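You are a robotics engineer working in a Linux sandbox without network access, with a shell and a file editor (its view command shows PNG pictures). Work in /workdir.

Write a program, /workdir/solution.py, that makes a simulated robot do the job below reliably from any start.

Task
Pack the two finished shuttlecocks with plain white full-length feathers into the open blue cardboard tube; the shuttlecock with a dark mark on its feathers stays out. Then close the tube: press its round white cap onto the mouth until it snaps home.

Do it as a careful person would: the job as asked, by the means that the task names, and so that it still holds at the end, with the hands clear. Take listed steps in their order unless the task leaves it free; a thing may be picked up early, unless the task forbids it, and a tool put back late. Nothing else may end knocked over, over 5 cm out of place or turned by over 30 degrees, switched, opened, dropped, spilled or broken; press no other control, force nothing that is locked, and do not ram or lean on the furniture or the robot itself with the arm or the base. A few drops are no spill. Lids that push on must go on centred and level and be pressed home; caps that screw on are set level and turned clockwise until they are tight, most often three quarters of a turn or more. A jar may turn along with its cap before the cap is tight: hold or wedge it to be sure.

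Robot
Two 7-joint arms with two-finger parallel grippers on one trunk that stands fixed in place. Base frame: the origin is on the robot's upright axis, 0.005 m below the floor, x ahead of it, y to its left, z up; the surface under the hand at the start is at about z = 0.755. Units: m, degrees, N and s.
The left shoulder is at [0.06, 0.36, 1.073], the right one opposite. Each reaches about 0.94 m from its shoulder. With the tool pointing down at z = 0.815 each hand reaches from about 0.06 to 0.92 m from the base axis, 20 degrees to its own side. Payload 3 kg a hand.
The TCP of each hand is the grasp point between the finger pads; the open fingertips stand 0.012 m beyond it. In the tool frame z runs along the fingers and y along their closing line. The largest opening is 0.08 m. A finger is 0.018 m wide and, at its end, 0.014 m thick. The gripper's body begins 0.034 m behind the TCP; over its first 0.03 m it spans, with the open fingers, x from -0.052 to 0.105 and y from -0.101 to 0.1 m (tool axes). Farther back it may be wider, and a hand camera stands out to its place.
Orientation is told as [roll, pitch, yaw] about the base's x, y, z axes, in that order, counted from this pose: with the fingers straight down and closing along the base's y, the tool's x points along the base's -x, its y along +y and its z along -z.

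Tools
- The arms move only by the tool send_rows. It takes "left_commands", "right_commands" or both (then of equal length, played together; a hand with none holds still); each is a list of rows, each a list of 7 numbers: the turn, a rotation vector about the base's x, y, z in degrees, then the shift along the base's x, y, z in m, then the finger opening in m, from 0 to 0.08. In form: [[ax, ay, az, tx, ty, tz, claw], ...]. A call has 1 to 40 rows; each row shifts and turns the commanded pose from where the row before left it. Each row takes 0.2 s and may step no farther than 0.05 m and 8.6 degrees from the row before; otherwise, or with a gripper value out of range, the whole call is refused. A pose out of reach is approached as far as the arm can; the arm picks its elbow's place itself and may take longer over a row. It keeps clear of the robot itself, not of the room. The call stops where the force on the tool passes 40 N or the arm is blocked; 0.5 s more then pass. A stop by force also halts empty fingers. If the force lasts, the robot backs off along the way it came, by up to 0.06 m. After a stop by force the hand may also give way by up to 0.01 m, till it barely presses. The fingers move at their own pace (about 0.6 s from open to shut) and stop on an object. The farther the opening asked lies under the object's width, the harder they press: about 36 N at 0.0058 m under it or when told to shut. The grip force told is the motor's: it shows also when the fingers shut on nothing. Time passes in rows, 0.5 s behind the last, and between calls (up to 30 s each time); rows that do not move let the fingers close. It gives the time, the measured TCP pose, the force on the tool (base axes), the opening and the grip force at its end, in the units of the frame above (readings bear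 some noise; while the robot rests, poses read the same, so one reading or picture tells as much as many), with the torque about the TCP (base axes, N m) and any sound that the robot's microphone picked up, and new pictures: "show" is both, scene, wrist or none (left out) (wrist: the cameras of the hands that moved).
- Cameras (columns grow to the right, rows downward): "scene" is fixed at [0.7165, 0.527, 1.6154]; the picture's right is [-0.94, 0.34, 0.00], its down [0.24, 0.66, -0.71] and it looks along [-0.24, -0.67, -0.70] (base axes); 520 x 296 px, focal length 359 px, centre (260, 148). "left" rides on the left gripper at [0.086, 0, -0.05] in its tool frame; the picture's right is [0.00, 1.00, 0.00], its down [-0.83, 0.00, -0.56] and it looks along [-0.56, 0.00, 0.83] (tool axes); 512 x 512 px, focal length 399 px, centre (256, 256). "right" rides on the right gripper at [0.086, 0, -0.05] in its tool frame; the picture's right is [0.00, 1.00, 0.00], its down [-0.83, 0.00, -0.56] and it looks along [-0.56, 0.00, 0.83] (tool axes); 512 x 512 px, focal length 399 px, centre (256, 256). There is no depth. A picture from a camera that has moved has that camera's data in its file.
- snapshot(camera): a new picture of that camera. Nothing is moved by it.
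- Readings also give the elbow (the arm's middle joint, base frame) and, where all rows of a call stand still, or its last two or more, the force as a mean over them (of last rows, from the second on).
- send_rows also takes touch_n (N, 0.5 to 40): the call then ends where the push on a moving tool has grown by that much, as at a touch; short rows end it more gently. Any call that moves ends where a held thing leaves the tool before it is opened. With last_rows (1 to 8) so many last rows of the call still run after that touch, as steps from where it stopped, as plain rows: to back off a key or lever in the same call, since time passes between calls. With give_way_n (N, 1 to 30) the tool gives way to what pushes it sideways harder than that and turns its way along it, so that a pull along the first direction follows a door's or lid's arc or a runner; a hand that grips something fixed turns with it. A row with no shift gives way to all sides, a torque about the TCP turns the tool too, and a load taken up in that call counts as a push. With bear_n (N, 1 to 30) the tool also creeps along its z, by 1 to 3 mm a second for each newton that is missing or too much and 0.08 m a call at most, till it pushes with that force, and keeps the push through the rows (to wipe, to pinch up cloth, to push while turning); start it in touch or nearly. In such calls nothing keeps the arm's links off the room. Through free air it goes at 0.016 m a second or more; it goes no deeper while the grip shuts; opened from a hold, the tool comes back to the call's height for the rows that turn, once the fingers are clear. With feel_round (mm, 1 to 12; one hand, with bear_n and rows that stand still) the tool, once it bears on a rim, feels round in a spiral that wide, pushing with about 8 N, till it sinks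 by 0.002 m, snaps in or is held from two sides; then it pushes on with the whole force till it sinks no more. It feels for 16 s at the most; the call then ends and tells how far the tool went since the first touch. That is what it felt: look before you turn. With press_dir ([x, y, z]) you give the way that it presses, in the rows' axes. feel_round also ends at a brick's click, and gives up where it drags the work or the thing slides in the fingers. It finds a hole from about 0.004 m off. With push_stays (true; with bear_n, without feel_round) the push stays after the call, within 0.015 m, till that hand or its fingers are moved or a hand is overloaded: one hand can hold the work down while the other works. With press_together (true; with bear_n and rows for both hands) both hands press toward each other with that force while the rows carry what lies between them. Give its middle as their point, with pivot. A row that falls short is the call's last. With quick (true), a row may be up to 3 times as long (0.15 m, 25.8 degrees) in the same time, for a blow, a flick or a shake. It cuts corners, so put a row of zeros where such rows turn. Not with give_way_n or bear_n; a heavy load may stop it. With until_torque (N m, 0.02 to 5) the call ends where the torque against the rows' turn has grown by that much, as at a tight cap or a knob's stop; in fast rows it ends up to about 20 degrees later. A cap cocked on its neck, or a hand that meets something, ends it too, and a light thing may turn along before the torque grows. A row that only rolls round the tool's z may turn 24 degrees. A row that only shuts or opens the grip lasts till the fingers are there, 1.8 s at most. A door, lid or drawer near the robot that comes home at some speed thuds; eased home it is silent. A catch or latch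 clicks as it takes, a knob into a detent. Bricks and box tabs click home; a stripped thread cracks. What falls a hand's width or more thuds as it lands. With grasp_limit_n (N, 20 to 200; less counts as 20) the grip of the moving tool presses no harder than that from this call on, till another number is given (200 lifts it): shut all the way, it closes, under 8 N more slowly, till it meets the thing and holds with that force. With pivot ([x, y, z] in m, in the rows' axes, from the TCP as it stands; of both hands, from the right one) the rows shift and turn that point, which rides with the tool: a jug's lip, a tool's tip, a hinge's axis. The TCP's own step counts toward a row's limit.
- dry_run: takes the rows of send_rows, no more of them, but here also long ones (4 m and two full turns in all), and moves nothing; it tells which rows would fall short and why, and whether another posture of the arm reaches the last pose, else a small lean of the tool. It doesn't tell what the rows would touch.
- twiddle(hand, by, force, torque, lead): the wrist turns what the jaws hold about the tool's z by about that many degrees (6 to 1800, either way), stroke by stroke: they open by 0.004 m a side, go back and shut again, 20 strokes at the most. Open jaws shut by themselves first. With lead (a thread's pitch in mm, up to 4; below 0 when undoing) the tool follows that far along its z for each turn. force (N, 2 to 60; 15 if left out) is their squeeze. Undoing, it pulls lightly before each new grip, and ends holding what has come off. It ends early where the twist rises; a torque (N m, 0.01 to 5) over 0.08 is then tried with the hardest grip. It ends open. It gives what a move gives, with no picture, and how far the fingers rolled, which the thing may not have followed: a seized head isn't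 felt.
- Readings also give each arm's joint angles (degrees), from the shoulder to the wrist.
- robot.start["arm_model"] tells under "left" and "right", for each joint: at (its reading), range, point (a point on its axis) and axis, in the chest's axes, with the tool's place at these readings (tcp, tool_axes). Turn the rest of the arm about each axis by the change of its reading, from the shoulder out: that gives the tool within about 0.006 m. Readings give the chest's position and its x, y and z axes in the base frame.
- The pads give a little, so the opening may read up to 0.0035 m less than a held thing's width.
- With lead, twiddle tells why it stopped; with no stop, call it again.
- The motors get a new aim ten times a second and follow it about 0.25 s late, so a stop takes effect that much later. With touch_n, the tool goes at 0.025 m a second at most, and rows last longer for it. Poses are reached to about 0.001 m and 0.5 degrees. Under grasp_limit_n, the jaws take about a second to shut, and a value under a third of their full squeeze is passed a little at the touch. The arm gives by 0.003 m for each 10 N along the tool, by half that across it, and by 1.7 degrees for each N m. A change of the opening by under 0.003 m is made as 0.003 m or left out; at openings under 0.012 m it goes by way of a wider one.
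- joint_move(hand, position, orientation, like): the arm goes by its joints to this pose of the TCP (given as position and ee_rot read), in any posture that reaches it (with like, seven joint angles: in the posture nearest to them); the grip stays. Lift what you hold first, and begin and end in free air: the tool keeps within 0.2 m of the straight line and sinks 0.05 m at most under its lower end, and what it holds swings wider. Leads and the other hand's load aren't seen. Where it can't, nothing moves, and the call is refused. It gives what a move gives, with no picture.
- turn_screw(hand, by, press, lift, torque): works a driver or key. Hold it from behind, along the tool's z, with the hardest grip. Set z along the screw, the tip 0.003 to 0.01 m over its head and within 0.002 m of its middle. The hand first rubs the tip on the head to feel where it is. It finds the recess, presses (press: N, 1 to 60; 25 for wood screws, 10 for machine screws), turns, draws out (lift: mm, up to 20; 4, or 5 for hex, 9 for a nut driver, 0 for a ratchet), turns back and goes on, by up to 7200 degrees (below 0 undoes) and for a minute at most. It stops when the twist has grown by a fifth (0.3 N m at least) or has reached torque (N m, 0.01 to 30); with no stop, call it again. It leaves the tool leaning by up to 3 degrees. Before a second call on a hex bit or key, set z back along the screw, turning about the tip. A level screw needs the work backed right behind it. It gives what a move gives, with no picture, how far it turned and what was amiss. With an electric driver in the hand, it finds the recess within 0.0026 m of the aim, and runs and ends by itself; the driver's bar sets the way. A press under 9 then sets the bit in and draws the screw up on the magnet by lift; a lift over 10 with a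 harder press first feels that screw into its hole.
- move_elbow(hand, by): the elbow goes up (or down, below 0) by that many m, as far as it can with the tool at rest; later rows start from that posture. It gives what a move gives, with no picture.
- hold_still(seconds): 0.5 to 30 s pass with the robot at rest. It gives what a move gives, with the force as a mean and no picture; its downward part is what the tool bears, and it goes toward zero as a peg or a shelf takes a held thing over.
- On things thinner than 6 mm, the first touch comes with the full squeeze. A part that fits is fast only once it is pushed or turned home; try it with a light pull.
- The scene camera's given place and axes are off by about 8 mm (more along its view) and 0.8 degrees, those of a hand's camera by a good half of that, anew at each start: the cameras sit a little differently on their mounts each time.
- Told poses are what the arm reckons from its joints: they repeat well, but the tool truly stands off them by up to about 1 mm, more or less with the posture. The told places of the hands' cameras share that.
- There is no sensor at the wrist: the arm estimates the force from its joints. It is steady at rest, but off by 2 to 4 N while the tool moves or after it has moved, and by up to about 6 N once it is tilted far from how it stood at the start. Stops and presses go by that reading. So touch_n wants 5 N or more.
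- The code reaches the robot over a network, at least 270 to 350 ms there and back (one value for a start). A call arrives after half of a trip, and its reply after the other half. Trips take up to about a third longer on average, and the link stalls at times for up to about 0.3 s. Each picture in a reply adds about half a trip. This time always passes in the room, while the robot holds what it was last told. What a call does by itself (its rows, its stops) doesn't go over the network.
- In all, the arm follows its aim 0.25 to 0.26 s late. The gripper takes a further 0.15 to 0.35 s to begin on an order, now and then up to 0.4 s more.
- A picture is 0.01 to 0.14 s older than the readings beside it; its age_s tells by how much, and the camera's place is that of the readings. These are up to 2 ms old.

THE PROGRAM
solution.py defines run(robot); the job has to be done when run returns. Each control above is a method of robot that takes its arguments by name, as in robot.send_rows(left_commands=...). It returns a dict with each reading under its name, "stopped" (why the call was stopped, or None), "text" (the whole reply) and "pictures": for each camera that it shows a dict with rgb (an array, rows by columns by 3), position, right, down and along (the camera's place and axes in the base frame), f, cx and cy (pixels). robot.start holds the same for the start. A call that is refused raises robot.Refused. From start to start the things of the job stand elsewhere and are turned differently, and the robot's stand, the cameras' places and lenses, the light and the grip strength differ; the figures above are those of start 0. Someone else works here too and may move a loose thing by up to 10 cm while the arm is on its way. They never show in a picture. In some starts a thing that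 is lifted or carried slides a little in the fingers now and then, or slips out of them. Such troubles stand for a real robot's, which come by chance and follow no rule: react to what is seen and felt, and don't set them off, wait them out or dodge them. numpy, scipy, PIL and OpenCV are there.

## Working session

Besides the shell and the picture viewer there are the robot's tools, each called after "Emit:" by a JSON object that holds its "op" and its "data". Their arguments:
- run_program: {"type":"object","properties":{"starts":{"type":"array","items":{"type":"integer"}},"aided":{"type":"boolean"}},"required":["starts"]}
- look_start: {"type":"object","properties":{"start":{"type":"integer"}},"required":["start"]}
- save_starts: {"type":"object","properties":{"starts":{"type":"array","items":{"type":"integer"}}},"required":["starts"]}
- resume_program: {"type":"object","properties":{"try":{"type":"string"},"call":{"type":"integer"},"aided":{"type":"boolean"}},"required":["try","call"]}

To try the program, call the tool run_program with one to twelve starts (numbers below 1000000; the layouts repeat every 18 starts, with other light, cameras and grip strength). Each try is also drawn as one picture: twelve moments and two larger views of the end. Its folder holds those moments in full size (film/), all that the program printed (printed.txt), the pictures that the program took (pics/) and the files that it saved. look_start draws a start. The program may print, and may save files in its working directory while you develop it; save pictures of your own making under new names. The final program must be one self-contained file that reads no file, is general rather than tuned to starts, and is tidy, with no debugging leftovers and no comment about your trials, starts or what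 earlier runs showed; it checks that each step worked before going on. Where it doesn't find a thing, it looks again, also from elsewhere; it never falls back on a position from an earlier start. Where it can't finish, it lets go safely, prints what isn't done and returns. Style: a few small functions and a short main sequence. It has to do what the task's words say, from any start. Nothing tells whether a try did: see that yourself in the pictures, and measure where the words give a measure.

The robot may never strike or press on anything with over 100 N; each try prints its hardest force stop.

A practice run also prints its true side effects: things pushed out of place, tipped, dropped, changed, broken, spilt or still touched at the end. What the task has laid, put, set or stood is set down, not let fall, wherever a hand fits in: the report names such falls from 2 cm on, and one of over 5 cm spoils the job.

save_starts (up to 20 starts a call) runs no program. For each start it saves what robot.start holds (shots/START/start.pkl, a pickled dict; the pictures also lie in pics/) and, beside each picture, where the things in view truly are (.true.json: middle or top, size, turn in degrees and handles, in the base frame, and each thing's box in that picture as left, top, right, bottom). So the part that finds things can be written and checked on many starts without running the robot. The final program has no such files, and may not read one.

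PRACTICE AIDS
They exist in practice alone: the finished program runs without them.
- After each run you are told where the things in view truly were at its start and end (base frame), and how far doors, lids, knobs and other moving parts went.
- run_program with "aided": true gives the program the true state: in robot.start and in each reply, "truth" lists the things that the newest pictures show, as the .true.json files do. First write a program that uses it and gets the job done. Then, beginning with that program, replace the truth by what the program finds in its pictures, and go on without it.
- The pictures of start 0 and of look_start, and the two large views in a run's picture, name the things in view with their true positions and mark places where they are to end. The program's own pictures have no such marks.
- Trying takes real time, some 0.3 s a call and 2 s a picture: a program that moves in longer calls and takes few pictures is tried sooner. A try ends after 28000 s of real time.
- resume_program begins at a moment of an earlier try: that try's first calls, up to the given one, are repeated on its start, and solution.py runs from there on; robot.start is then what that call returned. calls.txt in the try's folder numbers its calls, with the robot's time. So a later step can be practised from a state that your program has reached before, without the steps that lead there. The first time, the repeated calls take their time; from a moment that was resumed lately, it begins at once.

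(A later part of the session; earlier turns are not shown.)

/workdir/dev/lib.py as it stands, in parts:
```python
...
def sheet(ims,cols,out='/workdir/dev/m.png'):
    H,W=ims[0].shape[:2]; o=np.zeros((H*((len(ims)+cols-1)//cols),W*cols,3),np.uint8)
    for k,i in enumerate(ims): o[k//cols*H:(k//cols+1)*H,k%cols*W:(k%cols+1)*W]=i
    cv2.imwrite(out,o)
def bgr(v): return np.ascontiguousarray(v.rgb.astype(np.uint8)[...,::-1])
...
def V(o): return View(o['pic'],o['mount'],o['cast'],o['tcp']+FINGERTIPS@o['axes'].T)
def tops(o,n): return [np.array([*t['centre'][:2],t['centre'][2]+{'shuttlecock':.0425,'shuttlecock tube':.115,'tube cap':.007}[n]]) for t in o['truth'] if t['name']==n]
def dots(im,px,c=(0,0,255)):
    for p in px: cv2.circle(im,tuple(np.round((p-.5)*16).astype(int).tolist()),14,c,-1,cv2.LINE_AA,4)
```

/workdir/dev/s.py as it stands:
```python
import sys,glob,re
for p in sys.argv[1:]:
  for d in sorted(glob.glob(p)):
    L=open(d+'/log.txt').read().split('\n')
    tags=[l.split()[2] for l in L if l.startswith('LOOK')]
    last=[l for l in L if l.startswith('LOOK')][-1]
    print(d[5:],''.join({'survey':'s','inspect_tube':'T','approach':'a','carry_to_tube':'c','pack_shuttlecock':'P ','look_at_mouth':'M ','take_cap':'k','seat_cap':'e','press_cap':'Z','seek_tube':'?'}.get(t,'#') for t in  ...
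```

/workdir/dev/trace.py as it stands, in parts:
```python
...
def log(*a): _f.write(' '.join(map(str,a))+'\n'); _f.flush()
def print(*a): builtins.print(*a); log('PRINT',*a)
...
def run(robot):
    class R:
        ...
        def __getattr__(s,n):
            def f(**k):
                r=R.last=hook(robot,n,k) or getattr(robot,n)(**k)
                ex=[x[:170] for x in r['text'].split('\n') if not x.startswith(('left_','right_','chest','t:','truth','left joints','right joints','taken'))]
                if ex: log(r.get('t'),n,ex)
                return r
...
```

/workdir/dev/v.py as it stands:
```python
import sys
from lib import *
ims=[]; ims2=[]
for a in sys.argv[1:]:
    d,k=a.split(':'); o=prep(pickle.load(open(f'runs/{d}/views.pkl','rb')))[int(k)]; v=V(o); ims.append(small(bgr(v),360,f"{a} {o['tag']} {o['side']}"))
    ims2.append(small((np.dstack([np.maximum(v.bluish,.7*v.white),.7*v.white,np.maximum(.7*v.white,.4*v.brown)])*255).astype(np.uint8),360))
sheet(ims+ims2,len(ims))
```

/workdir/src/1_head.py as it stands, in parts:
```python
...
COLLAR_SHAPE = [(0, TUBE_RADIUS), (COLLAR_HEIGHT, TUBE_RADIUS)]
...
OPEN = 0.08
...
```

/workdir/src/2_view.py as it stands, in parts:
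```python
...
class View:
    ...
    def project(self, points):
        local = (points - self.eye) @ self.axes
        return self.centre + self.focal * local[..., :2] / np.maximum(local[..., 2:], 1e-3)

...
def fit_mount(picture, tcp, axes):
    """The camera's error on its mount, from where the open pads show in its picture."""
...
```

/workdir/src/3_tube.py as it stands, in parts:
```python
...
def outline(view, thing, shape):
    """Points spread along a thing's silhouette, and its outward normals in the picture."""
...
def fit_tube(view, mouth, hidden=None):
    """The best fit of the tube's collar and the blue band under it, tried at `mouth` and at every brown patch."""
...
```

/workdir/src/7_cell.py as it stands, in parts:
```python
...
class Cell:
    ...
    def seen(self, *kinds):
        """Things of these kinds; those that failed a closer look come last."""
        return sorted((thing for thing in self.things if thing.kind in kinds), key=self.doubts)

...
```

Emit:
{"op": "run_program", "data": {"starts": [235,236,237,240,241,242,243,245,247,248,249,250], "aided": true}}

```text
start 235: the program ran to its end; ended at 222 s after 112 calls; force stops 0; side effects: none; picture: runs/024_start235/film.png
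truly, at the start (base frame, m): shuttlecock middle [0.463, 0.105, 0.802], turned 24.0 degrees; shuttlecock tube middle [0.857, -0.013, 0.874], turned -84.0 degrees; shuttlecock middle [0.772, -0.146, 0.802], turned 131.0 degrees
truly, at the end (base frame, m): shuttlecock tube middle [0.857, -0.013, 0.874], turned -84.0 degrees
INJECT slip at [0.6596, -0.1492, 1.0013]
Setback: injected slip
Done: the plain shuttlecocks are in the tube and the cap has snapped home.

start 236: the program ran to its end; ended at 214 s after 107 calls; force stops 0; side effects: none; picture: runs/024_start236/film.png
truly, at the start (base frame, m): shuttlecock middle [0.43, 0.256, 0.787], turned 131.0 degrees; shuttlecock tube middle [0.578, 0.183, 0.86], turned -19.0 degrees; shuttlecock middle [0.448, 0.06, 0.787], turned 173.0 degrees
truly, at the end (base frame, m): shuttlecock tube middle [0.579, 0.183, 0.86], turned -19.0 degrees; tube cap middle [0.579, 0.183, 0.971], turned -73.0 degrees
INJECT slip at [0.5146, -0.0454, 0.9858]
Setback: injected slip
Done: the plain shuttlecocks are in the tube and the cap has snapped home.

start 237: the program ran to its end; ended at 201 s after 106 calls; force stops 0; side effects: none; picture: runs/024_start237/film.png
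truly, at the start (base frame, m): shuttlecock middle [0.483, 0.223, 0.795], turned -126.0 degrees; shuttlecock tube middle [0.656, -0.078, 0.868], turned -131.0 degrees; shuttlecock middle [0.496, 0.063, 0.795], turned -26.0 degrees
truly, at the end (base frame, m): shuttlecock tube middle [0.657, -0.078, 0.868], turned -131.0 degrees
INJECT slip at [0.656, -0.0781, 1.0334]
Setback: injected slip
Done: the plain shuttlecocks are in the tube and the cap has snapped home.

start 240: the program ran to its end; ended at 216 s after 108 calls; force stops 0; side effects: none; picture: runs/024_start240/film.png
truly, at the start (base frame, m): shuttlecock middle [0.699, 0.107, 0.79], turned -1.0 degrees; shuttlecock tube middle [0.796, -0.058, 0.863], turned -74.0 degrees; shuttlecock middle [0.512, -0.083, 0.79], turned 140.0 degrees
truly, at the end (base frame, m): shuttlecock tube middle [0.797, -0.057, 0.863], turned -74.0 degrees
INJECT slip at [0.7021, -0.0996, 1.0269]
Setback: injected slip
Done: the plain shuttlecocks are in the tube and the cap has snapped home.

start 241: the program ran to its end; ended at 1049 s after 612 calls; force stops 0; side effects: stray feather was pushed out of place; picture: runs/024_start241/film.png
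truly, at the start (base frame, m): shuttlecock middle [0.436, 0.275, 0.795], turned 155.0 degrees; shuttlecock tube middle [0.622, 0.153, 0.868], turned -113.0 degrees; shuttlecock middle [0.434, 0.036, 0.795], turned 52.0 degrees; tube cap middle [0.661, -0.091, 0.76], turned -84.0 degrees
truly, at the end (base frame, m): shuttlecock tube middle [0.628, 0.153, 0.868], turned -113.0 degrees
INJECT slip at [0.6498, -0.0215, 1.0324]
Setback: injected slip
Setback: the cap did not come between the fingers
Setback: the right hand fell short
Setback: the cap is nowhere to be seen
Setback: the cap did not come between the fingers
Setback: the cap did not go over the rim
Setback: stopped in row 8 (left hand): the held thing left the tool; the commanded pose is now the measured one
Setback: stopped in row 7 (left hand): the held thing left the tool; the commanded pose is now the measured one
Setback: the cap did not go over the rim
Setback: the cap did not go over the rim
Not done: 2 of 2 shuttlecocks are packed and the tube is not closed.

start 242: the program ran to its end; ended at 236 s after 111 calls; force stops 0; side effects: none; picture: runs/024_start242/film.png
truly, at the start (base frame, m): shuttlecock middle [0.537, 0.093, 0.79], turned -155.0 degrees; shuttlecock tube middle [0.774, 0.032, 0.862], turned -48.0 degrees; shuttlecock middle [0.63, 0.125, 0.79], turned 177.0 degrees
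truly, at the end (base frame, m): shuttlecock tube middle [0.774, 0.032, 0.862], turned -48.0 degrees
INJECT slip at [0.5621, -0.1222, 0.9893]
Setback: injected slip
Done: the plain shuttlecocks are in the tube and the cap has snapped home.

start 243: the program ran to its end; ended at 211 s after 107 calls; force stops 0; side effects: none; picture: runs/024_start243/film.png
truly, at the start (base frame, m): shuttlecock middle [0.412, 0.118, 0.798], turned 152.0 degrees; shuttlecock tube middle [0.821, 0.02, 0.871], turned -93.0 degrees; shuttlecock middle [0.514, 0.205, 0.798], turned -21.0 degrees
truly, at the end (base frame, m): shuttlecock tube middle [0.821, 0.02, 0.871], turned -93.0 degrees; feather middle [0.553, -0.424, 0.774], turned 177.0 degrees; feather middle [0.524, -0.414, 0.767], turned -121.0 degrees
INJECT slip at [0.6901, -0.064, 1.0335]
Setback: injected slip
Done: the plain shuttlecocks are in the tube and the cap has snapped home.

start 245: the program ran to its end; ended at 230 s after 112 calls; force stops 1, the hardest at 40 N; side effects: none; picture: runs/024_start245/film.png
truly, at the start (base frame, m): shuttlecock middle [0.575, 0.201, 0.797], turned -56.0 degrees; shuttlecock tube middle [0.792, 0.061, 0.87], turned -125.0 degrees; shuttlecock middle [0.446, 0.012, 0.797], turned 171.0 degrees
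truly, at the end (base frame, m): shuttlecock tube middle [0.793, 0.06, 0.87], turned -125.0 degrees; feather middle [0.531, -0.429, 0.773], turned 171.0 degrees; feather middle [0.504, -0.416, 0.765], turned -127.0 degrees; feather middle [0.526, -0.463, 0.766], turned -145.0 degrees; feather middle [0.555, -0.431, 0.774], turned -180.0 degrees; feather middle [0.536, -0.463, 0.766], turned -150.0 degrees
INJECT slip at [0.5382, -0.0916, 1.0338]
Setback: injected slip
Done: the plain shuttlecocks are in the tube and the cap has snapped home.

start 247: the program ran to its end; ended at 229 s after 108 calls; force stops 0; side effects: none; picture: runs/024_start247/film.png
truly, at the start (base frame, m): shuttlecock middle [0.489, 0.102, 0.799], turned -60.0 degrees; shuttlecock tube middle [0.606, 0.185, 0.871], turned 69.0 degrees; shuttlecock middle [0.477, 0.217, 0.799], turned 160.0 degrees
truly, at the end (base frame, m): shuttlecock tube middle [0.606, 0.185, 0.871], turned 69.0 degrees; tube cap middle [0.606, 0.185, 0.983], turned -99.0 degrees
INJECT slip at [0.645, 0.0519, 1.0368]
Setback: injected slip
Done: the plain shuttlecocks are in the tube and the cap has snapped home.

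start 248: the program ran to its end; ended at 1339 s after 797 calls; force stops 0; side effects: none; picture: runs/024_start248/film.png
truly, at the start (base frame, m): shuttlecock middle [0.676, 0.133, 0.783], turned 141.0 degrees; shuttlecock tube middle [0.685, -0.02, 0.855], turned -164.0 degrees; shuttlecock middle [0.5, 0.101, 0.783], turned -84.0 degrees
truly, at the end (base frame, m): shuttlecock tube middle [0.693, -0.014, 0.855], turned -165.0 degrees; tube cap middle [0.694, -0.017, 0.977], turned -168.0 degrees; stalk frame middle [0.706, -0.336, 0.76], turned 95.0 degrees; waste tray middle [0.728, 0.288, 0.758], turned -88.0 degrees; feather middle [0.64, -0.323, 0.743], turned 143.0 degrees; spoilt feather middle [0.736, 0.295, 0.747], turned -88.0 degrees; spoilt feather middle [0.76, 0.292, 0.747], turned -85.0 degrees; spoilt feather middle [0.719, 0.299, 0.747], turned -85.0 degrees; feather middle [0.674, -0.335, 0.742], turned 62.0 degrees; spoilt feather middle [0.695, 0.302, 0.747], turned -88.0 degrees; feather middle [0.612, -0.332, 0.748], turned 123.0 degrees; feather middle [0.637, -0.335, 0.744], turned 137.0 degrees; stalk frame middle [0.707, -0.346, 0.757], turned 95.0 degrees; feather middle [0.61, -0.341, 0.749], turned 122.0 degrees; stalk frame middle [0.707, -0.355, 0.755], turned 95.0 degrees
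INJECT slip at [0.568, -0.0859, 0.9065]
Setback: injected slip
Setback: the cap did not go over the rim
Setback: the cap did not go over the rim
Setback: the cap is nowhere to be seen
Setback: the cap did not go over the rim
Setback: the cap did not go over the rim
Setback: the cap did not go over the rim
Setback: the cap did not go over the rim
Setback: the right hand fell short
Setback: the right hand fell short
Not done: 2 of 2 shuttlecocks are packed and the tube is not closed.

start 249: the program ran to its end; ended at 224 s after 116 calls; force stops 0; side effects: none; picture: runs/024_start249/film.png
truly, at the start (base frame, m): shuttlecock middle [0.476, 0.322, 0.798], turned 48.0 degrees; shuttlecock tube middle [0.724, 0.038, 0.87], turned -17.0 degrees; shuttlecock middle [0.428, -0.041, 0.798], turned -55.0 degrees; feather middle [0.563, -0.211, 0.757], turned -52.0 degrees
truly, at the end (base frame, m): shuttlecock tube middle [0.725, 0.039, 0.87], turned -17.0 degrees
INJECT slip at [0.7079, 0.0115, 1.0353]
Setback: injected slip
Done: the plain shuttlecocks are in the tube and the cap has snapped home.

start 250: the program ran to its end; ended at 234 s after 112 calls; force stops 1, the hardest at 40 N; side effects: none; picture: runs/024_start250/film.png
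truly, at the start (base frame, m): shuttlecock middle [0.75, -0.057, 0.786], turned -13.0 degrees; shuttlecock tube middle [0.84, 0.075, 0.859], turned 97.0 degrees; shuttlecock middle [0.472, 0.165, 0.786], turned 120.0 degrees
truly, at the end (base frame, m): shuttlecock tube middle [0.84, 0.075, 0.859], turned 97.0 degrees
INJECT slip at [0.6543, -0.1449, 0.9451]
Setback: injected slip
Done: the plain shuttlecocks are in the tube and the cap has snapped home.
```

```bash
cd /workdir && python3 dev/s.py 'runs/024_*' | cut -c1-150; for d in runs/024_*; do echo $d $(grep -A12 INJECT $d/log.txt | grep -o "' cap', [^)]*" | head -1); done; grep -h "40" runs/024_start245/log.txt runs/024_start250/log.txt | grep send_rows | cut -c1-300; grep -A400 INJECT runs/024_start241/log.txt | grep -E "^   (survey|plan|approach)|PRINT S|take_cap" | sed "s/('cock'[^)]*), //g; s/('tube'[^)]*), //" | cut -c1-170 | head -24; python3 dev/v.py 024_start248:21 024_start248:22 024_start248:25 024_start248:26 024_start248:29
```

```text
024_start235 ssTaacM ssTaacM ssTaakkssTaakkceeeeeeM  ['snap']
024_start236 ssTaacM ssTaacM ssTaakkssTaakkceeeeM  ['thud', 'snap']
024_start237 ssTaacM ssTaacM ssTaakkssTaakkceeeeM  ['snap']
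024_start240 ssTaacM ssTaacM ssTaakkssTaakkceeeeM  ['thud', 'snap']
024_start241 ssTaacM ssTaacM ssTaakkssTaakkkkkssTssssssssssTaakkkkkssTaakkceeeeeeeeeeeeeeeeeeeeeeeeeeeeeeeeeeeeeeeeeeeeeeeeeessTaakkssTaakkssTssssssss
024_start242 ssTaacM ssTaacM ssTaakkssTaakkceeeeeM  ['snap']
024_start243 ssTaacM ssTaacM ssTaakkssTaakkceeeeM  ['snap']
024_start245 ssTaacM ssTaacM ssTaakkssTaakkceeeeeM  ['snap']
024_start247 ssTaacM ssTaacM ssTaakkssTaakkceeeeM  ['snap']
024_start248 ssTaacM ssTaacM ssTaakkssTssssssaakkceeeeeeeeeeeeeeeeeeeeeeeeeeeeeeeeeeeeeeeeeeeeeeeeeessTssssaakkceeeeeeeeeeeeeeeeeeeeeeeeeeeeeeeeeeeeee
024_start249 ssTaacM ssTaacM ssTaakkssTaakkceeeeeeeeM  ['snap']
024_start250 ssTaacM ssTaacM ssTaakkkssTaakkceeeeM  ['snap']
runs/024_start235 ' cap', [0.658, -0.146, 0.766], 0
runs/024_start236 ' cap', [0.513, -0.05, 0.752], 0
runs/024_start237 ' cap', [0.571, -0.108, 0.76], 0
runs/024_start240 ' cap', [0.665, -0.104, 0.755], 0
runs/024_start241
runs/024_start242 ' cap', [0.565, -0.084, 0.754], 0
runs/024_start243 ' cap', [0.614, -0.123, 0.763], 0
runs/024_start245 ' cap', [0.507, -0.112, 0.762], 0
runs/024_start247 ' cap', [0.663, 0.023, 0.763], 0
runs/024_start248 ' cap', [0.644, -0.121, 0.747], 180
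runs/024_start249 ' cap', [0.684, -0.032, 0.762], 0
runs/024_start250 ' cap', [0.658, -0.143, 0.751], 0
126.1 send_rows ['stops so far: 1, the hardest at 40 N', 'stopped in row 7 (left hand): the force on the tool passed its limit at 40 N (the readings are from after the stop); the commanded pose is now the measured one']
127.2 send_rows ['stops so far: 1, the hardest at 40 N']
129.3 send_rows ['stops so far: 1, the hardest at 40 N']
131.8 send_rows ['stops so far: 1, the hardest at 40 N']
135.1 send_rows ['stops so far: 1, the hardest at 40 N']
140.8 send_rows ['stops so far: 1, the hardest at 40 N']
142.2 send_rows ['stops so far: 1, the hardest at 40 N']
144.4 send_rows ['stops so far: 1, the hardest at 40 N']
147.1 send_rows ['stops so far: 1, the hardest at 40 N']
150.5 send_rows ['stops so far: 1, the hardest at 40 N']
154.1 send_rows ['stops so far: 1, the hardest at 40 N']
158.1 send_rows ['stops so far: 1, the hardest at 40 N']
165.4 send_rows ['stops so far: 1, the hardest at 40 N']
169.8 send_rows ['stops so far: 1, the hardest at 40 N']
172.6 send_rows ['stops so far: 1, the hardest at 40 N']
175.5 send_rows ['stops so far: 1, the hardest at 40 N']
177.8 send_rows ['stops so far: 1, the hardest at 40 N']
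180.0 send_rows ['stops so far: 1, the hardest at 40 N']
182.5 send_rows ['stops so far: 1, the hardest at 40 N']
185.8 send_rows ['stops so far: 1, the hardest at 40 N']
189.9 send_rows ['stops so far: 1, the hardest at 40 N']
191.7 send_rows ['stops so far: 1, the hardest at 40 N']
194.5 send_rows ['stops so far: 1, the hardest at 40 N']
197.2 send_rows ['stops so far: 1, the hardest at 40 N']
200.0 send_rows ['stops so far: 1, the hardest at 40 N']
204.2 send_rows ['stops so far: 1, the hardest at 40 N']
207.7 send_rows ['stops so far: 1, the hardest at 40 N']
209.3 send_rows ['stops so far: 1, the hardest at 40 N']
213.3 send_rows ['stops so far: 1, the hardest at 40 N']
214.4 send_rows ['stops so far: 1, the hardest at 40 N']
220.2 send_rows ['heard: snap', 'stops so far: 1, the hardest at 40 N', "stopped in row 24 (left hand): the force on the tool changed by as much as was asked; the commanded pose now lies on the row's line, as far along as the tool got"]
221.4 send_rows ['stops so far: 1, the hardest at 40 N']
223.7 send_rows ['stops so far: 1, the hardest at 40 N']
225.4 send_rows ['stops so far: 1, the hardest at 40 N']
230.1 send_rows ['stops so far: 1, the hardest at 40 N']
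132.0 send_rows ['stops so far: 1, the hardest at 40 N', 'stopped in row 3 (left hand): the force on the tool passed its limit at 40 N (the readings are from after the stop); the commanded pose is now the measured one']
134.1 send_rows ['stops so far: 1, the hardest at 40 N']
136.3 send_rows ['stops so far: 1, the hardest at 40 N']
139.6 send_rows ['stops so far: 1, the hardest at 40 N']
144.7 send_rows ['stops so far: 1, the hardest at 40 N']
146.1 send_rows ['stops so far: 1, the hardest at 40 N']
148.1 send_rows ['stops so far: 1, the hardest at 40 N']
152.3 send_rows ['stops so far: 1, the hardest at 40 N']
156.3 send_rows ['stops so far: 1, the hardest at 40 N']
160.0 send_rows ['stops so far: 1, the hardest at 40 N']
163.5 send_rows ['stops so far: 1, the hardest at 40 N']
171.7 send_rows ['stops so far: 1, the hardest at 40 N']
177.0 send_rows ['stops so far: 1, the hardest at 40 N']
180.2 send_rows ['stops so far: 1, the hardest at 40 N']
183.1 send_rows ['stops so far: 1, the hardest at 40 N']
185.3 send_rows ['stops so far: 1, the hardest at 40 N']
187.5 send_rows ['stops so far: 1, the hardest at 40 N']
189.9 send_rows ['stops so far: 1, the hardest at 40 N']
193.2 send_rows ['stops so far: 1, the hardest at 40 N']
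197.2 send_rows ['stops so far: 1, the hardest at 40 N']
198.9 send_rows ['stops so far: 1, the hardest at 40 N']
201.4 send_rows ['stops so far: 1, the hardest at 40 N']
204.1 send_rows ['stops so far: 1, the hardest at 40 N']
208.3 send_rows ['stops so far: 1, the hardest at 40 N']
211.6 send_rows ['stops so far: 1, the hardest at 40 N']
213.0 send_rows ['stops so far: 1, the hardest at 40 N']
217.0 send_rows ['stops so far: 1, the hardest at 40 N']
218.1 send_rows ['stops so far: 1, the hardest at 40 N']
223.7 send_rows ['heard: snap', 'stops so far: 1, the hardest at 40 N', "stopped in row 24 (left hand): the force on the tool changed by as much as was asked; the commanded pose now lies on the row's line, as far along as the tool got"]
224.8 send_rows ['stops so far: 1, the hardest at 40 N']
227.3 send_rows ['stops so far: 1, the hardest at 40 N']
228.5 send_rows ['stops so far: 1, the hardest at 40 N']
234.1 send_rows ['stops so far: 1, the hardest at 40 N']
PRINT Setback: injected slip
   survey -> [<cap [580.2, -194.2, 767.2] ax[0.0, 0.0] 0.82>]
   plan -> [right, P([580.2, -194.2, 767.2],0,8), 0]
   approach -> [right, <cap [582.7, -195.5, 767.2] ax[0.0, 0.0] 0.78>, P([582.7, -195.5, 767.2],0,8), 0]
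LOOK 26 take_cap right P([552.6, -199.9, 772.1],-0,8) 0.0797 [(' cap', [0.583, -0.195, 0.76], 180)]
LOOK 27 take_cap right P([583.9, -195.8, 769.7],0,8) 0.0797 [(' cap', [0.591, -0.194, 0.76], 180)]
LOOK 28 take_cap right P([590.3, -194.3, 769.4],0,7) 0.0799 [(' cap', [0.594, -0.193, 0.76], 180)]
LOOK 29 take_cap right P([594.5, -193.2, 769.1],0,7) 0.0801 [(' cap', [0.596, -0.192, 0.76], 180)]
LOOK 30 take_cap right P([596.6, -192.7, 768.8],0,7) 0.0799 [(' cap', [0.599, -0.191, 0.76], 180)]
PRINT Setback: the cap did not come between the fingers
PRINT Setback: the right hand fell short
   survey -> [<standing [620.9, -222.7, 838.0] ax[0.0, 0.0] 0.67>]
PRINT Setback: the cap is nowhere to be seen
   survey -> [<cap [607.6, -186.3, 767.1] ax[0.0, 0.0] 0.60>]
   plan -> [right, P([607.6, -186.3, 767.1],0,8), 0]
   approach -> [right, <cap [602.6, -189.8, 767.1] ax[0.0, 0.0] 0.71>, P([602.6, -189.8, 767.1],0,8), 0]
LOOK 47 take_cap right P([572.3, -194.6, 767.4],0,8) 0.0797 [(' cap', [0.602, -0.19, 0.76], 180)]
LOOK 48 take_cap right P([602.8, -190.6, 767.6],0,8) 0.0799 [(' cap', [0.619, -0.187, 0.76], 180)]
LOOK 49 take_cap right P([619.0, -186.5, 768.1],0,8) 0.0799 [(' cap', [0.636, -0.183, 0.761], 179)]
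LOOK 50 take_cap right P([632.8, -185.8, 770.4],0,8) 0.0797 [(' cap', [0.642, -0.183, 0.76], 180)]
LOOK 51 take_cap right P([641.1, -183.8, 769.8],0,7) 0.0799 [(' cap', [0.644, -0.183, 0.76], 180)]
PRINT Setback: the cap did not come between the fingers
   survey -> [<cap [649.5, -180.5, 767.2] ax[0.0, 0.0] 0.62>]
   plan -> [right, P([649.5, -180.5, 767.2],0,7), 0]
```

View /workdir/dev/m.png

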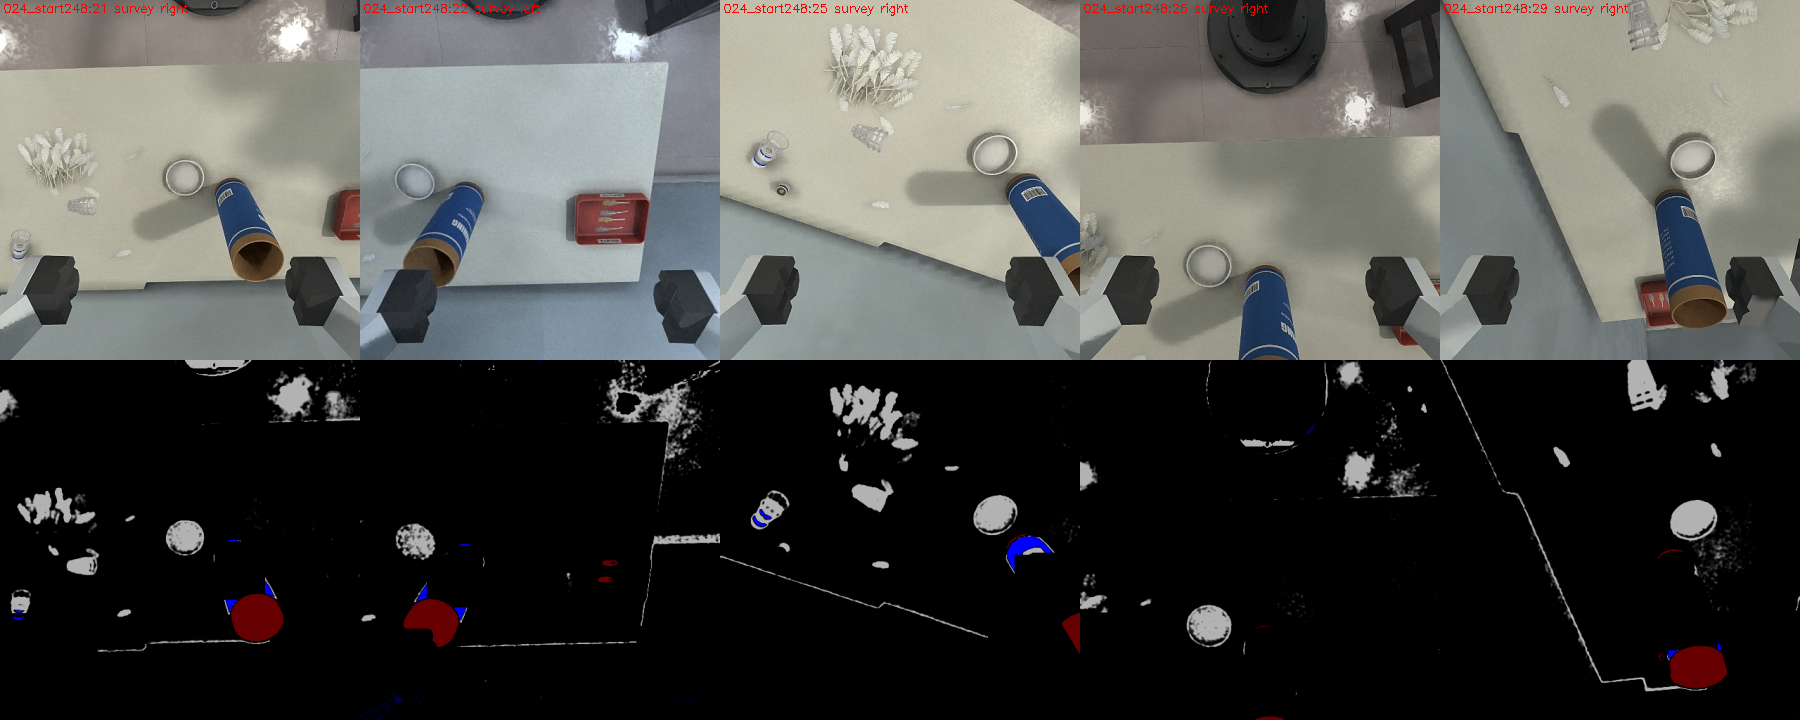

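```bash
cd /workdir && sed -i "s/'right joints','taken')/'right joints','taken','stops so far')/" dev/trace.py; for s in 245 250; do grep -v "send_rows \['stops so far: 1, the hardest at 40 N'\]" runs/024_start$s/log.txt | grep -B6 -A4 "passed its limit" | sed "s/('cock'[^)]*), //g; s/('tube'[^)]*), //" | cut -c1-190; done; grep -h "take_cap" runs/019_*/log.txt runs/024_start2{35,36,37,40,42,43,47,49}/log.txt| sed "s/('cock'[^)]*), //g; s/('tube'[^)]*), //" | cut -c1-120 | awk 'NR%2==0'; grep -h -B1 "take_cap" runs/0{19,21,23,24}_*/log.txt | grep -c "changed by"
```

```text
LOOK 17 approach right P([420.1, -491.3, 1199.3],-10,50) 0.08 [(' cap', [0.507, -0.111, 0.762], 0)]
   tube_has_moved -> False
LOOK 18 approach left P([493.6, -101.6, 851.6],-10,-36) 0.0796 [(' cap', [0.507, -0.111, 0.762], 0)]
   tube_has_moved -> False
   find_things -> [<cap [506.1, -111.0, 767.6] ax[0.0, 0.0] 0.98>]
   approach -> [left, <cap [506.1, -111.0, 767.6] ax[0.0, 0.0] 0.98>, P([506.1, -111.0, 767.6],-10,-36), -10]
126.1 send_rows ['stops so far: 1, the hardest at 40 N', 'stopped in row 7 (left hand): the force on the tool passed its limit at 40 N (the readings are from after the stop); the commanded p
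LOOK 19 take_cap left P([482.4, -93.5, 771.4],-10,-36) 0.0796 [(' cap', [0.507, -0.111, 0.762], 0)]
LOOK 20 take_cap left P([506.6, -110.3, 769.9],-10,-36) 0.0796 [(' cap', [0.507, -0.111, 0.762], 0)]
PRINT INJECT slip at [0.5382, -0.0916, 1.0338]
PRINT Setback: injected slip
   tube_has_moved -> False
LOOK 18 approach left P([628.9, -131.3, 834.6],-20,-30) 0.08 [(' cap', [0.656, -0.144, 0.751], 0)]
   tube_has_moved -> False
   find_things -> [<cap [655.7, -144.9, 754.5] ax[0.0, 0.0] 0.96>]
   approach -> [left, <cap [655.7, -144.9, 754.5] ax[0.0, 0.0] 0.96>, P([655.7, -144.9, 754.5],-20,-30), -20]
LOOK 19 take_cap left P([629.3, -129.9, 757.7],-20,-30) 0.08 [(' cap', [0.656, -0.144, 0.751], 0)]
132.0 send_rows ['stops so far: 1, the hardest at 40 N', 'stopped in row 3 (left hand): the force on the tool passed its limit at 40 N (the readings are from after the stop); the commanded p
LOOK 20 take_cap left P([631.6, -130.4, 757.6],-20,-31) 0.08 [(' cap', [0.656, -0.144, 0.751], 0)]
LOOK 21 take_cap left P([654.2, -145.3, 758.4],-20,-30) 0.08 [(' cap', [0.656, -0.145, 0.751], 0)]
PRINT INJECT slip at [0.6543, -0.1449, 0.9451]
PRINT Setback: injected slip
LOOK 25 take_cap right P([548.8, -153.3, 762.4],0,12) 0.0797 [(' cap', [0.578, -0.148, 0.757], 0)]
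LOOK 19 take_cap right P([631.0, -159.4, 776.1],-25,20) 0.0798 [(' cap', [0.66, -0.149, 0.767], 0)]
LOOK 19 take_cap left P([487.4, -33.2, 765.4],0,-22) 0.08 [(' cap', [0.516, -0.045, 0.758], 0)]
LOOK 19 take_cap right P([486.0, -121.7, 764.5],0,8) 0.08 [(' cap', [0.514, -0.117, 0.757], 0)]
LOOK 19 take_cap right P([553.1, -257.6, 765.1],0,1) 0.0799 [(' cap', [0.582, -0.258, 0.758], 0)]
LOOK 19 take_cap right P([641.3, -118.5, 770.7],-10,12) 0.08 [(' cap', [0.671, -0.113, 0.763], 0)]
LOOK 19 take_cap left P([631.5, -82.3, 768.5],0,-17) 0.08 [(' cap', [0.661, -0.091, 0.762], 0)]
LOOK 19 take_cap left P([537.5, -103.9, 766.8],-10,-34) 0.0796 [(' cap', [0.562, -0.121, 0.76], 0)]
LOOK 19 take_cap left P([598.6, -91.1, 766.2],-20,-30) 0.0799 [(' cap', [0.625, -0.106, 0.758], 0)]
LOOK 19 take_cap left P([601.6, -92.1, 770.2],-0,-19) 0.08 [(' cap', [0.631, -0.103, 0.764], 0)]
LOOK 20 take_cap left P([479.7, -90.8, 765.9],-10,-37) 0.0799 [(' cap', [0.507, -0.111, 0.758], 0)]
LOOK 19 take_cap left P([630.1, -129.6, 763.5],-20,-30) 0.0801 [(' cap', [0.656, -0.144, 0.756], 0)]
LOOK 19 take_cap right P([629.6, -159.6, 775.7],-25,19) 0.0801 [(' cap', [0.66, -0.149, 0.766], 0)]
LOOK 26 take_cap right P([624.6, -156.6, 777.6],-25,19) 0.0801 [(' cap', [0.658, -0.146, 0.766], 0)]
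LOOK 19 take_cap left P([487.7, -33.7, 758.1],-0,-22) 0.08 [(' cap', [0.516, -0.045, 0.752], 0)]
LOOK 26 take_cap left P([485.4, -39.7, 757.5],0,-22) 0.08 [(' cap', [0.513, -0.05, 0.752], 0)]
LOOK 19 take_cap right P([487.6, -133.5, 767.1],0,17) 0.0799 [(' cap', [0.516, -0.124, 0.76], 0)]
LOOK 26 take_cap right P([543.4, -121.4, 768.8],-20,26) 0.0799 [(' cap', [0.571, -0.108, 0.76], 0)]
LOOK 19 take_cap right P([643.2, -118.6, 761.4],-10,12) 0.0799 [(' cap', [0.671, -0.113, 0.755], 0)]
LOOK 26 take_cap right P([635.6, -111.7, 762.5],-10,13) 0.0799 [(' cap', [0.665, -0.104, 0.755], 0)]
LOOK 19 take_cap left P([536.3, -104.2, 760.8],-5,-34) 0.0796 [(' cap', [0.562, -0.121, 0.754], 0)]
LOOK 26 take_cap left P([537.7, -68.2, 761.7],-5,-31) 0.08 [(' cap', [0.565, -0.084, 0.754], 0)]
LOOK 19 take_cap left P([597.9, -91.4, 770.6],-20,-30) 0.08 [(' cap', [0.625, -0.106, 0.763], 0)]
LOOK 26 take_cap left P([584.8, -104.8, 773.7],-20,-31) 0.08 [(' cap', [0.614, -0.123, 0.763], 0)]
LOOK 19 take_cap left P([645.2, -41.2, 770.3],-0,-14) 0.08 [(' cap', [0.675, -0.049, 0.763], 0)]
LOOK 26 take_cap right P([634.5, 10.9, 770.1],-5,22) 0.08 [(' cap', [0.663, 0.023, 0.763], 0)]
LOOK 19 take_cap right P([639.2, -90.8, 770.1],-5,46) 0.0799 [(' cap', [0.661, -0.069, 0.762], 0)]
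LOOK 26 take_cap right P([655.0, -45.7, 771.9],-25,28) 0.0799 [(' cap', [0.684, -0.032, 0.762], 0)]
2
```

```bash
cd /workdir && cat > dev/z.py <<'E'
import re,sys
from lib import *
for p in sys.argv[1:]:
  for d in sorted(glob.glob(p)):
    L=open(d+'/log.txt').read().split('\n'); P=pickle.load(open(d+'/views.pkl','rb')); out=[]; seen=set()
    for i,l in enumerate(L):
        if l.startswith('LOOK') and l.split()[2] in('inspect_tube',):
            o=P[int(l.split()[1])]; t=[x for x in L[i+1:i+3] if 'fit_tube' in x]
            if o['side'] in seen or not t: continue
            seen.add(o['side']); e=np.array(eval(re.search(r'\[.*?\]',t[0])[0]))-tops(o,'shuttlecock tube')[0]*1e3
            out.append(f"{o['side'][0]} {e.round(1)} m{(o['mount']*1e3).round(1)}")
    print(d[5:],' | '.join(out))
E
python3 dev/z.py 'runs/024_*' 'runs/021_*'  'runs/019_*'
```

```text
024_start235 r [-1.7  0.  -0.3] m[-0.8  3.2  3.4  3.8] | l [-0.4  0.3  0.9] m[-0.5 -2.  12.6 10. ]
024_start236 r [ 0.4 -0.4 -1.3] m[-0.   6.1 -1.6 -5.2] | l [ 0.6 -0.7 -0.9] m[ 1.3  1.6 -7.5  1.1]
024_start237 r [ 0.2 -0.2 -0.3] m[ 1.   1.3 -2.5  2.3] | l [0.  0.1 0. ] m[0.5 0.6 1.6 9.6]
024_start240 r [ 1.2  0.4 -0.6] m[-4.2 -1.8 -1.  -0.4] | l [ 0.2  0.7 -0.9] m[  0.1  -1.5  -8.1 -13.8]
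024_start241 r [-0.9 -0.3 -0.1] m[ 5.7  2.3  5.8 -0.6] | l [0.6 0.2 0. ] m[ 5.6 -3.5 -6.3  7.6]
024_start242 r [ 0.4  0.6 -0.1] m[-0.9  0.8  2.9  8.6]
024_start243 r [-0.5  0.3  1.2] m[ 2.  -2.7 -3.8  3.4] | l [-1.  -0.3 -1. ] m[ 5.9  1.4 -6.7 -8.7]
024_start245 r [ 0.2 -1.1 -1. ] m[-5.4  0.   6.  -7. ]
024_start247 r [-0.2  0.   0.2] m[-2.5  0.8  6.2  3.5]
024_start248 r [-0.6  0.6 -0.2] m[-1.2  3.7 -4.9 -2.6] | l [ 0.  -0.2  0.3] m[-1.2  0.5 -0.5 -1.9]
024_start249 r [-1.7  0.8  0.4] m[-1.6 -1.1  1.6 -6. ] | l [ 0.9 -1.1  0.7] m[1.1 0.3 3.9 2.9]
024_start250 r [-0.4 -1.  -0.8] m[ 2.   4.6  6.1 10.2]
021_start217 r [-0.9  1.2  0.7] m[-3.4 -1.  -2.9 -8.2] | l [-0.6 -0.5 -0.3] m[ 0.4 -1.2  1.7  2.5]
021_start218 r [-1.3 -0.1 -1.1] m[-0.7  0.8 -2.4  1. ] | l [ 0.1 -0.8 -1.5] m[-0.9  0.8  0.9  0.3]
021_start220 r [-1.5  0.6  0. ] m[ 0.3 -2.2 -4.9  3.9] | l [-1.   0.2  0.1] m[-1.8 -0.4 -4.6  0.9]
021_start222 r [0.2 0.  0.1] m[-0.   5.1  4.3  1.8] | l [ 0.5 -0.5 -0.9] m[ 4.1  3.9 -7.8  1.8]
021_start228 r [-1.  -0.1 -0.2] m[-1.6 -5.9  4.4 -6.2] | l [-0.6  0.5 -0.4] m[ 2.   1.5 -2.4 -6.6]
021_start229 r [ 0.6  0.5 -0.5] m[  3.6   0.8 -11.7   0.5]
021_start230 r [ 0.2  0.3 -0.3] m[-1.1  3.9 -6.4 -3.7]
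021_start231 r [-1.1 -0.5 -0.4] m[-6.   2.   6.   3.6]
019_start198 r [0.2 0.7 0. ] m[-0.6 -1.5  5.4  2.9] | l [ 1.  -0.7 -0.5] m[ 0.2  1.5  9.9 -2.2]
019_start199 r [-0.4  0.5 -0.4] m[-3.7  0.3 -4.7  5. ] | l [-0.5 -0.4 -0.2] m[ 2.5  1.4 -9.1 -6.2]
019_start200 r [0.1 0.5 0. ] m[ 3.2 -0.5 -5.6 -4.4] | l [-0.8 -0.1  0. ] m[ 2.9  0.9  6.7 -2.1]
019_start202 r [ 1.3 -0.2  0.9] m[-6.8 -0.2  7.   1.1] | l [-0.3 -0.2 -1. ] m[ 0.7 -4.7 -7.5  5.4]
019_start203 r [ 0.5  0.4 -0.7] m[-2.8  1.7  3.3 -2.4] | l [-0.6  0.6 -0.3] m[ 0.7 -0.2  2.5 -0.9]
019_start204 r [-0.3 -0.2 -0.5] m[ 1.6  1.1 -0.9  4.3] | l [-0.7 -0.5 -0.9] m[ 2.6  5.7  4.9 -3.8]
019_start205 r [-0.6  0.2  0. ] m[-1.7 -2.7  6.8 -3. ] | l [-1.2  0.4 -0.5] m[ -5.1   1.9   1.3 -14.3]
019_start206 r [ 0.9  0.3 -0.9] m[ 0.9 -6.  -8.3  3.1]
019_start207 r [-0.3  0.   0.8] m[-0.4  1.4  3.7  7.2] | l [-0.6  0.5 -0.5] m[ 2.5 -1.5 10.5  3.5]
019_start208 r [-0.3  0.4  0.7] m[ 1.3  4.2 -8.5  9.2]
019_start209 r [ 0.   0.8 -0.2] m[ 4.6  4.3 15.1 -0.7]
019_start214 r [ 0.6 -0.4  0.5] m[2.5 1.7 1.2 1.4]
```

```bash
cd /workdir && grep -E "see_tube|inspect_tube" runs/024_start250/log.txt | cut -c1-100; sed -i "s/if o\['side'\] in seen or not t: continue/if not t: continue/; s/out.append(f\"{o\['side'\]\[0\]} {e.round(1)} m{(o\['mount'\]\*1e3).round(1)}\")/out+=[f\"{l.split()[1]} {e.round(1)} {t[0][-6:]}\"]*int(np.abs(e).max()>1.8)/; s/    print(d\[5:\]/    if out: print(d[5:]/" dev/z.py;  python3 dev/z.py 'runs/024_*' 'runs/021_*'  'runs/019_*'
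```

```text
LOOK 2 inspect_tube right P([786.1, 45.9, 1079.5],-30,29) 0.08 [('cock', [0.75, -0.057, 0.786], 0), 
   see_tube -> [<tube [839.6, 74.0, 973.2] ax[-0.0, -0.0] 0.99>, None, True]
   see_tube -> [<tube [839.1, 74.3, 972.1] ax[-0.01, 0.0] 1.00>, None, True]
LOOK 9 inspect_tube right P([797.2, 51.5, 1066.6],-30,29) 0.08 [('cock', [0.75, -0.057, 0.786], 0), 
   see_tube -> [<tube [839.3, 74.3, 973.4] ax[-0.0, -0.0] 0.99>, None, True]
   see_tube -> [<tube [838.6, 74.2, 971.9] ax[-0.01, 0.0] 1.00>, None, True]
LOOK 16 inspect_tube right P([796.3, 47.0, 1067.2],-30,29) 0.08 [('cock', [0.84, 0.077, 0.815], 1), 
   see_tube -> [<tube [839.8, 73.5, 970.5] ax[-0.0, 0.0] 0.99>, None, True]
LOOK 24 inspect_tube right P([798.1, 52.9, 1065.2],-30,29) 0.08 [('cock', [0.84, 0.077, 0.815], 1), 
   see_tube -> [<tube [839.6, 73.1, 970.8] ax[-0.0, 0.0] 0.99>, None, True]
   see_tube -> [<tube [840.0, 73.8, 971.2] ax[0.0, -0.0] 0.19>, <cap [839.4, 74.0, 975.5] ax[0.0, 0.Traceback (most recent call last):
  File "/workdir/dev/z.py", line 10, in <module>
    seen.add(o['side']); e=np.array(eval(re.search(r'\[.*?\]',t[0])[0]))-tops(o,'shuttlecock tube')[0]*1e3
                                                                         ~~~~~~~~~~~~~~~~~~~~~~~~~~^^^
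IndexError: list index out of range
```

```bash
cd /workdir && sed -i "s/if not t: continue/if not t or not tops(o,'shuttlecock tube'): continue/" dev/z.py;  python3 dev/z.py 'runs/024_*' 'runs/021_*'  'runs/019_*' | cut -c1-300; cat > dev/h.py <<'E'
from lib import *
L=pickle.load(open('runs/024_start250/views.pkl','rb')); ims=[]
for k,o in enumerate(L):
    if o['side']!='right' or o['claw']!=OPEN: continue
    m=fit_mount(o['pic'],o['tcp'],o['axes']); print(k,o['tag'],o['width'],None if m is None else m*1e3,o['mount']*1e3)
for k in (9,16):
    v=V(L[k]); t=fit_tube(v,np.array([.84,.075,.974])); print(t.top*1e3,t.axis*100); im=bgr(v); dots(im,v.project(outline(v,t,COLLAR_SHAPE)[0])[::3],(0,255,0)); ims.append(im)
sheet(ims,2)
E
python3 dev/h.py
```

```text
024_start250 16 [-0.2 -1.5 -3.5]  0.99> | 24 [-0.4 -1.9 -3.2]  0.99>
1 survey 0.08 None [ 1.79  4.74  6.01 10.67]
2 inspect_tube 0.08 [2.16 4.55 6.23 9.83] [ 1.97  4.64  6.12 10.25]
3 approach 0.08 [1.98 4.99 6.22 9.24] [1.98 4.74 6.22 9.83]
8 survey 0.08 None [1.98 4.74 6.22 9.83]
9 inspect_tube 0.08 [ 2.57  4.52  5.98 10.03] [2.07 4.64 6.11 9.93]
10 approach 0.08 [ 2.31  4.65  6.29 11.21] [ 2.16  4.65  6.22 10.03]
15 survey 0.08 None [ 2.16  4.65  6.22 10.03]
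16 inspect_tube 0.08 [ 1.93  5.14  5.76 10.43] [ 2.07  4.7   6.11 10.23]
17 approach 0.08 None [ 2.07  4.7   6.11 10.23]
23 survey 0.08 None [ 2.07  4.7   6.11 10.23]
24 inspect_tube 0.08 [2.29 5.15 5.83 5.13] [ 2.16  4.74  6.01 10.03]
25 approach 0.08 None [ 2.16  4.74  6.01 10.03]
[839.34  74.27 973.4 ] [ -0.23  -0.   100.  ]
[839.76  73.46 970.54] [ -0.09   0.08 100.  ]
```

View /workdir/dev/m.png

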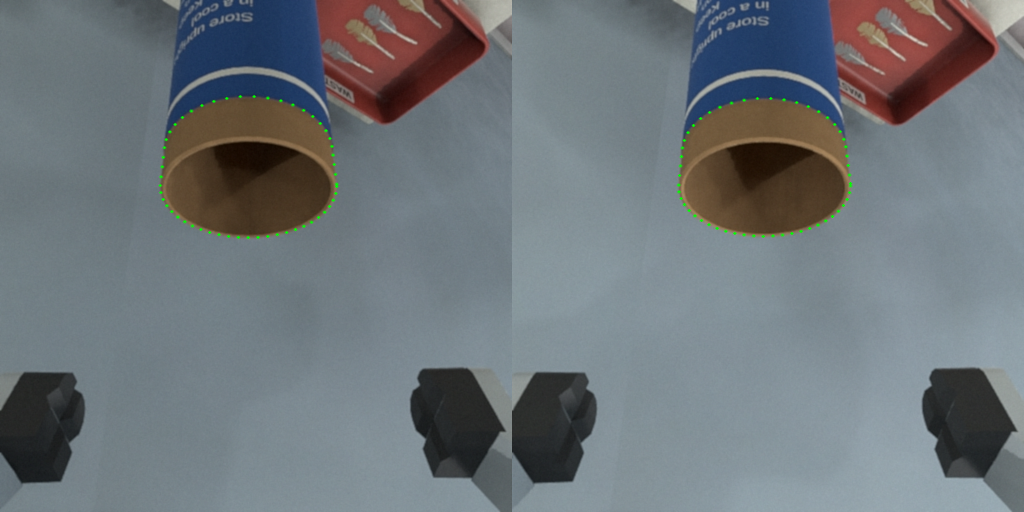

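```bash
cd /workdir && cat > dev/h.py <<'E'
from lib import *
L=pickle.load(open('runs/024_start250/views.pkl','rb')); ims=[]
np.set_printoptions(precision=4)
for k in (2,9,16,24):
    o=L[k]; p=o['pic']; print(k,o['tcp'],Rotation.from_matrix(o['axes']*[-1,1,-1]).as_euler('xyz',degrees=True),(p['position']-o['tcp'])@o['axes'],np.array(p['along'])@o['axes'],np.array(p['right'])@o['axes'],p.get('age_s'))
E
python3 dev/h.py; grep -n "snapshot" runs/024_start250/calls.txt | sed -n '10p;17p;25p'
```

```text
2 [0.7861 0.0459 1.0795] [ -0.  -29.6  29.4] [ 0.0866  0.0001 -0.051 ] [-0.565   0.0011  0.8251] [ 0.0002  1.0001 -0.0012] 0.04
9 [0.7972 0.0515 1.0666] [  0.1 -29.9  29.1] [ 0.0863 -0.0002 -0.0509] [-0.5641  0.0006  0.8258] [-0.      0.9999 -0.0008] 0.043
16 [0.7963 0.047  1.0672] [  0.2 -29.7  29.2] [ 0.0867  0.0004 -0.0504] [-0.5642  0.0006  0.8256] [ 0.0004  1.     -0.0004] 0.044
24 [0.7981 0.0529 1.0652] [  0.  -29.6  29.2] [ 0.087  -0.0003 -0.05  ] [-0.5682  0.0035  0.823 ] [-0.0017  1.     -0.0055] 0.053
30:30 62.4 s snapshot
52:52 106.9 s snapshot
79:79 163.9 s snapshot
```

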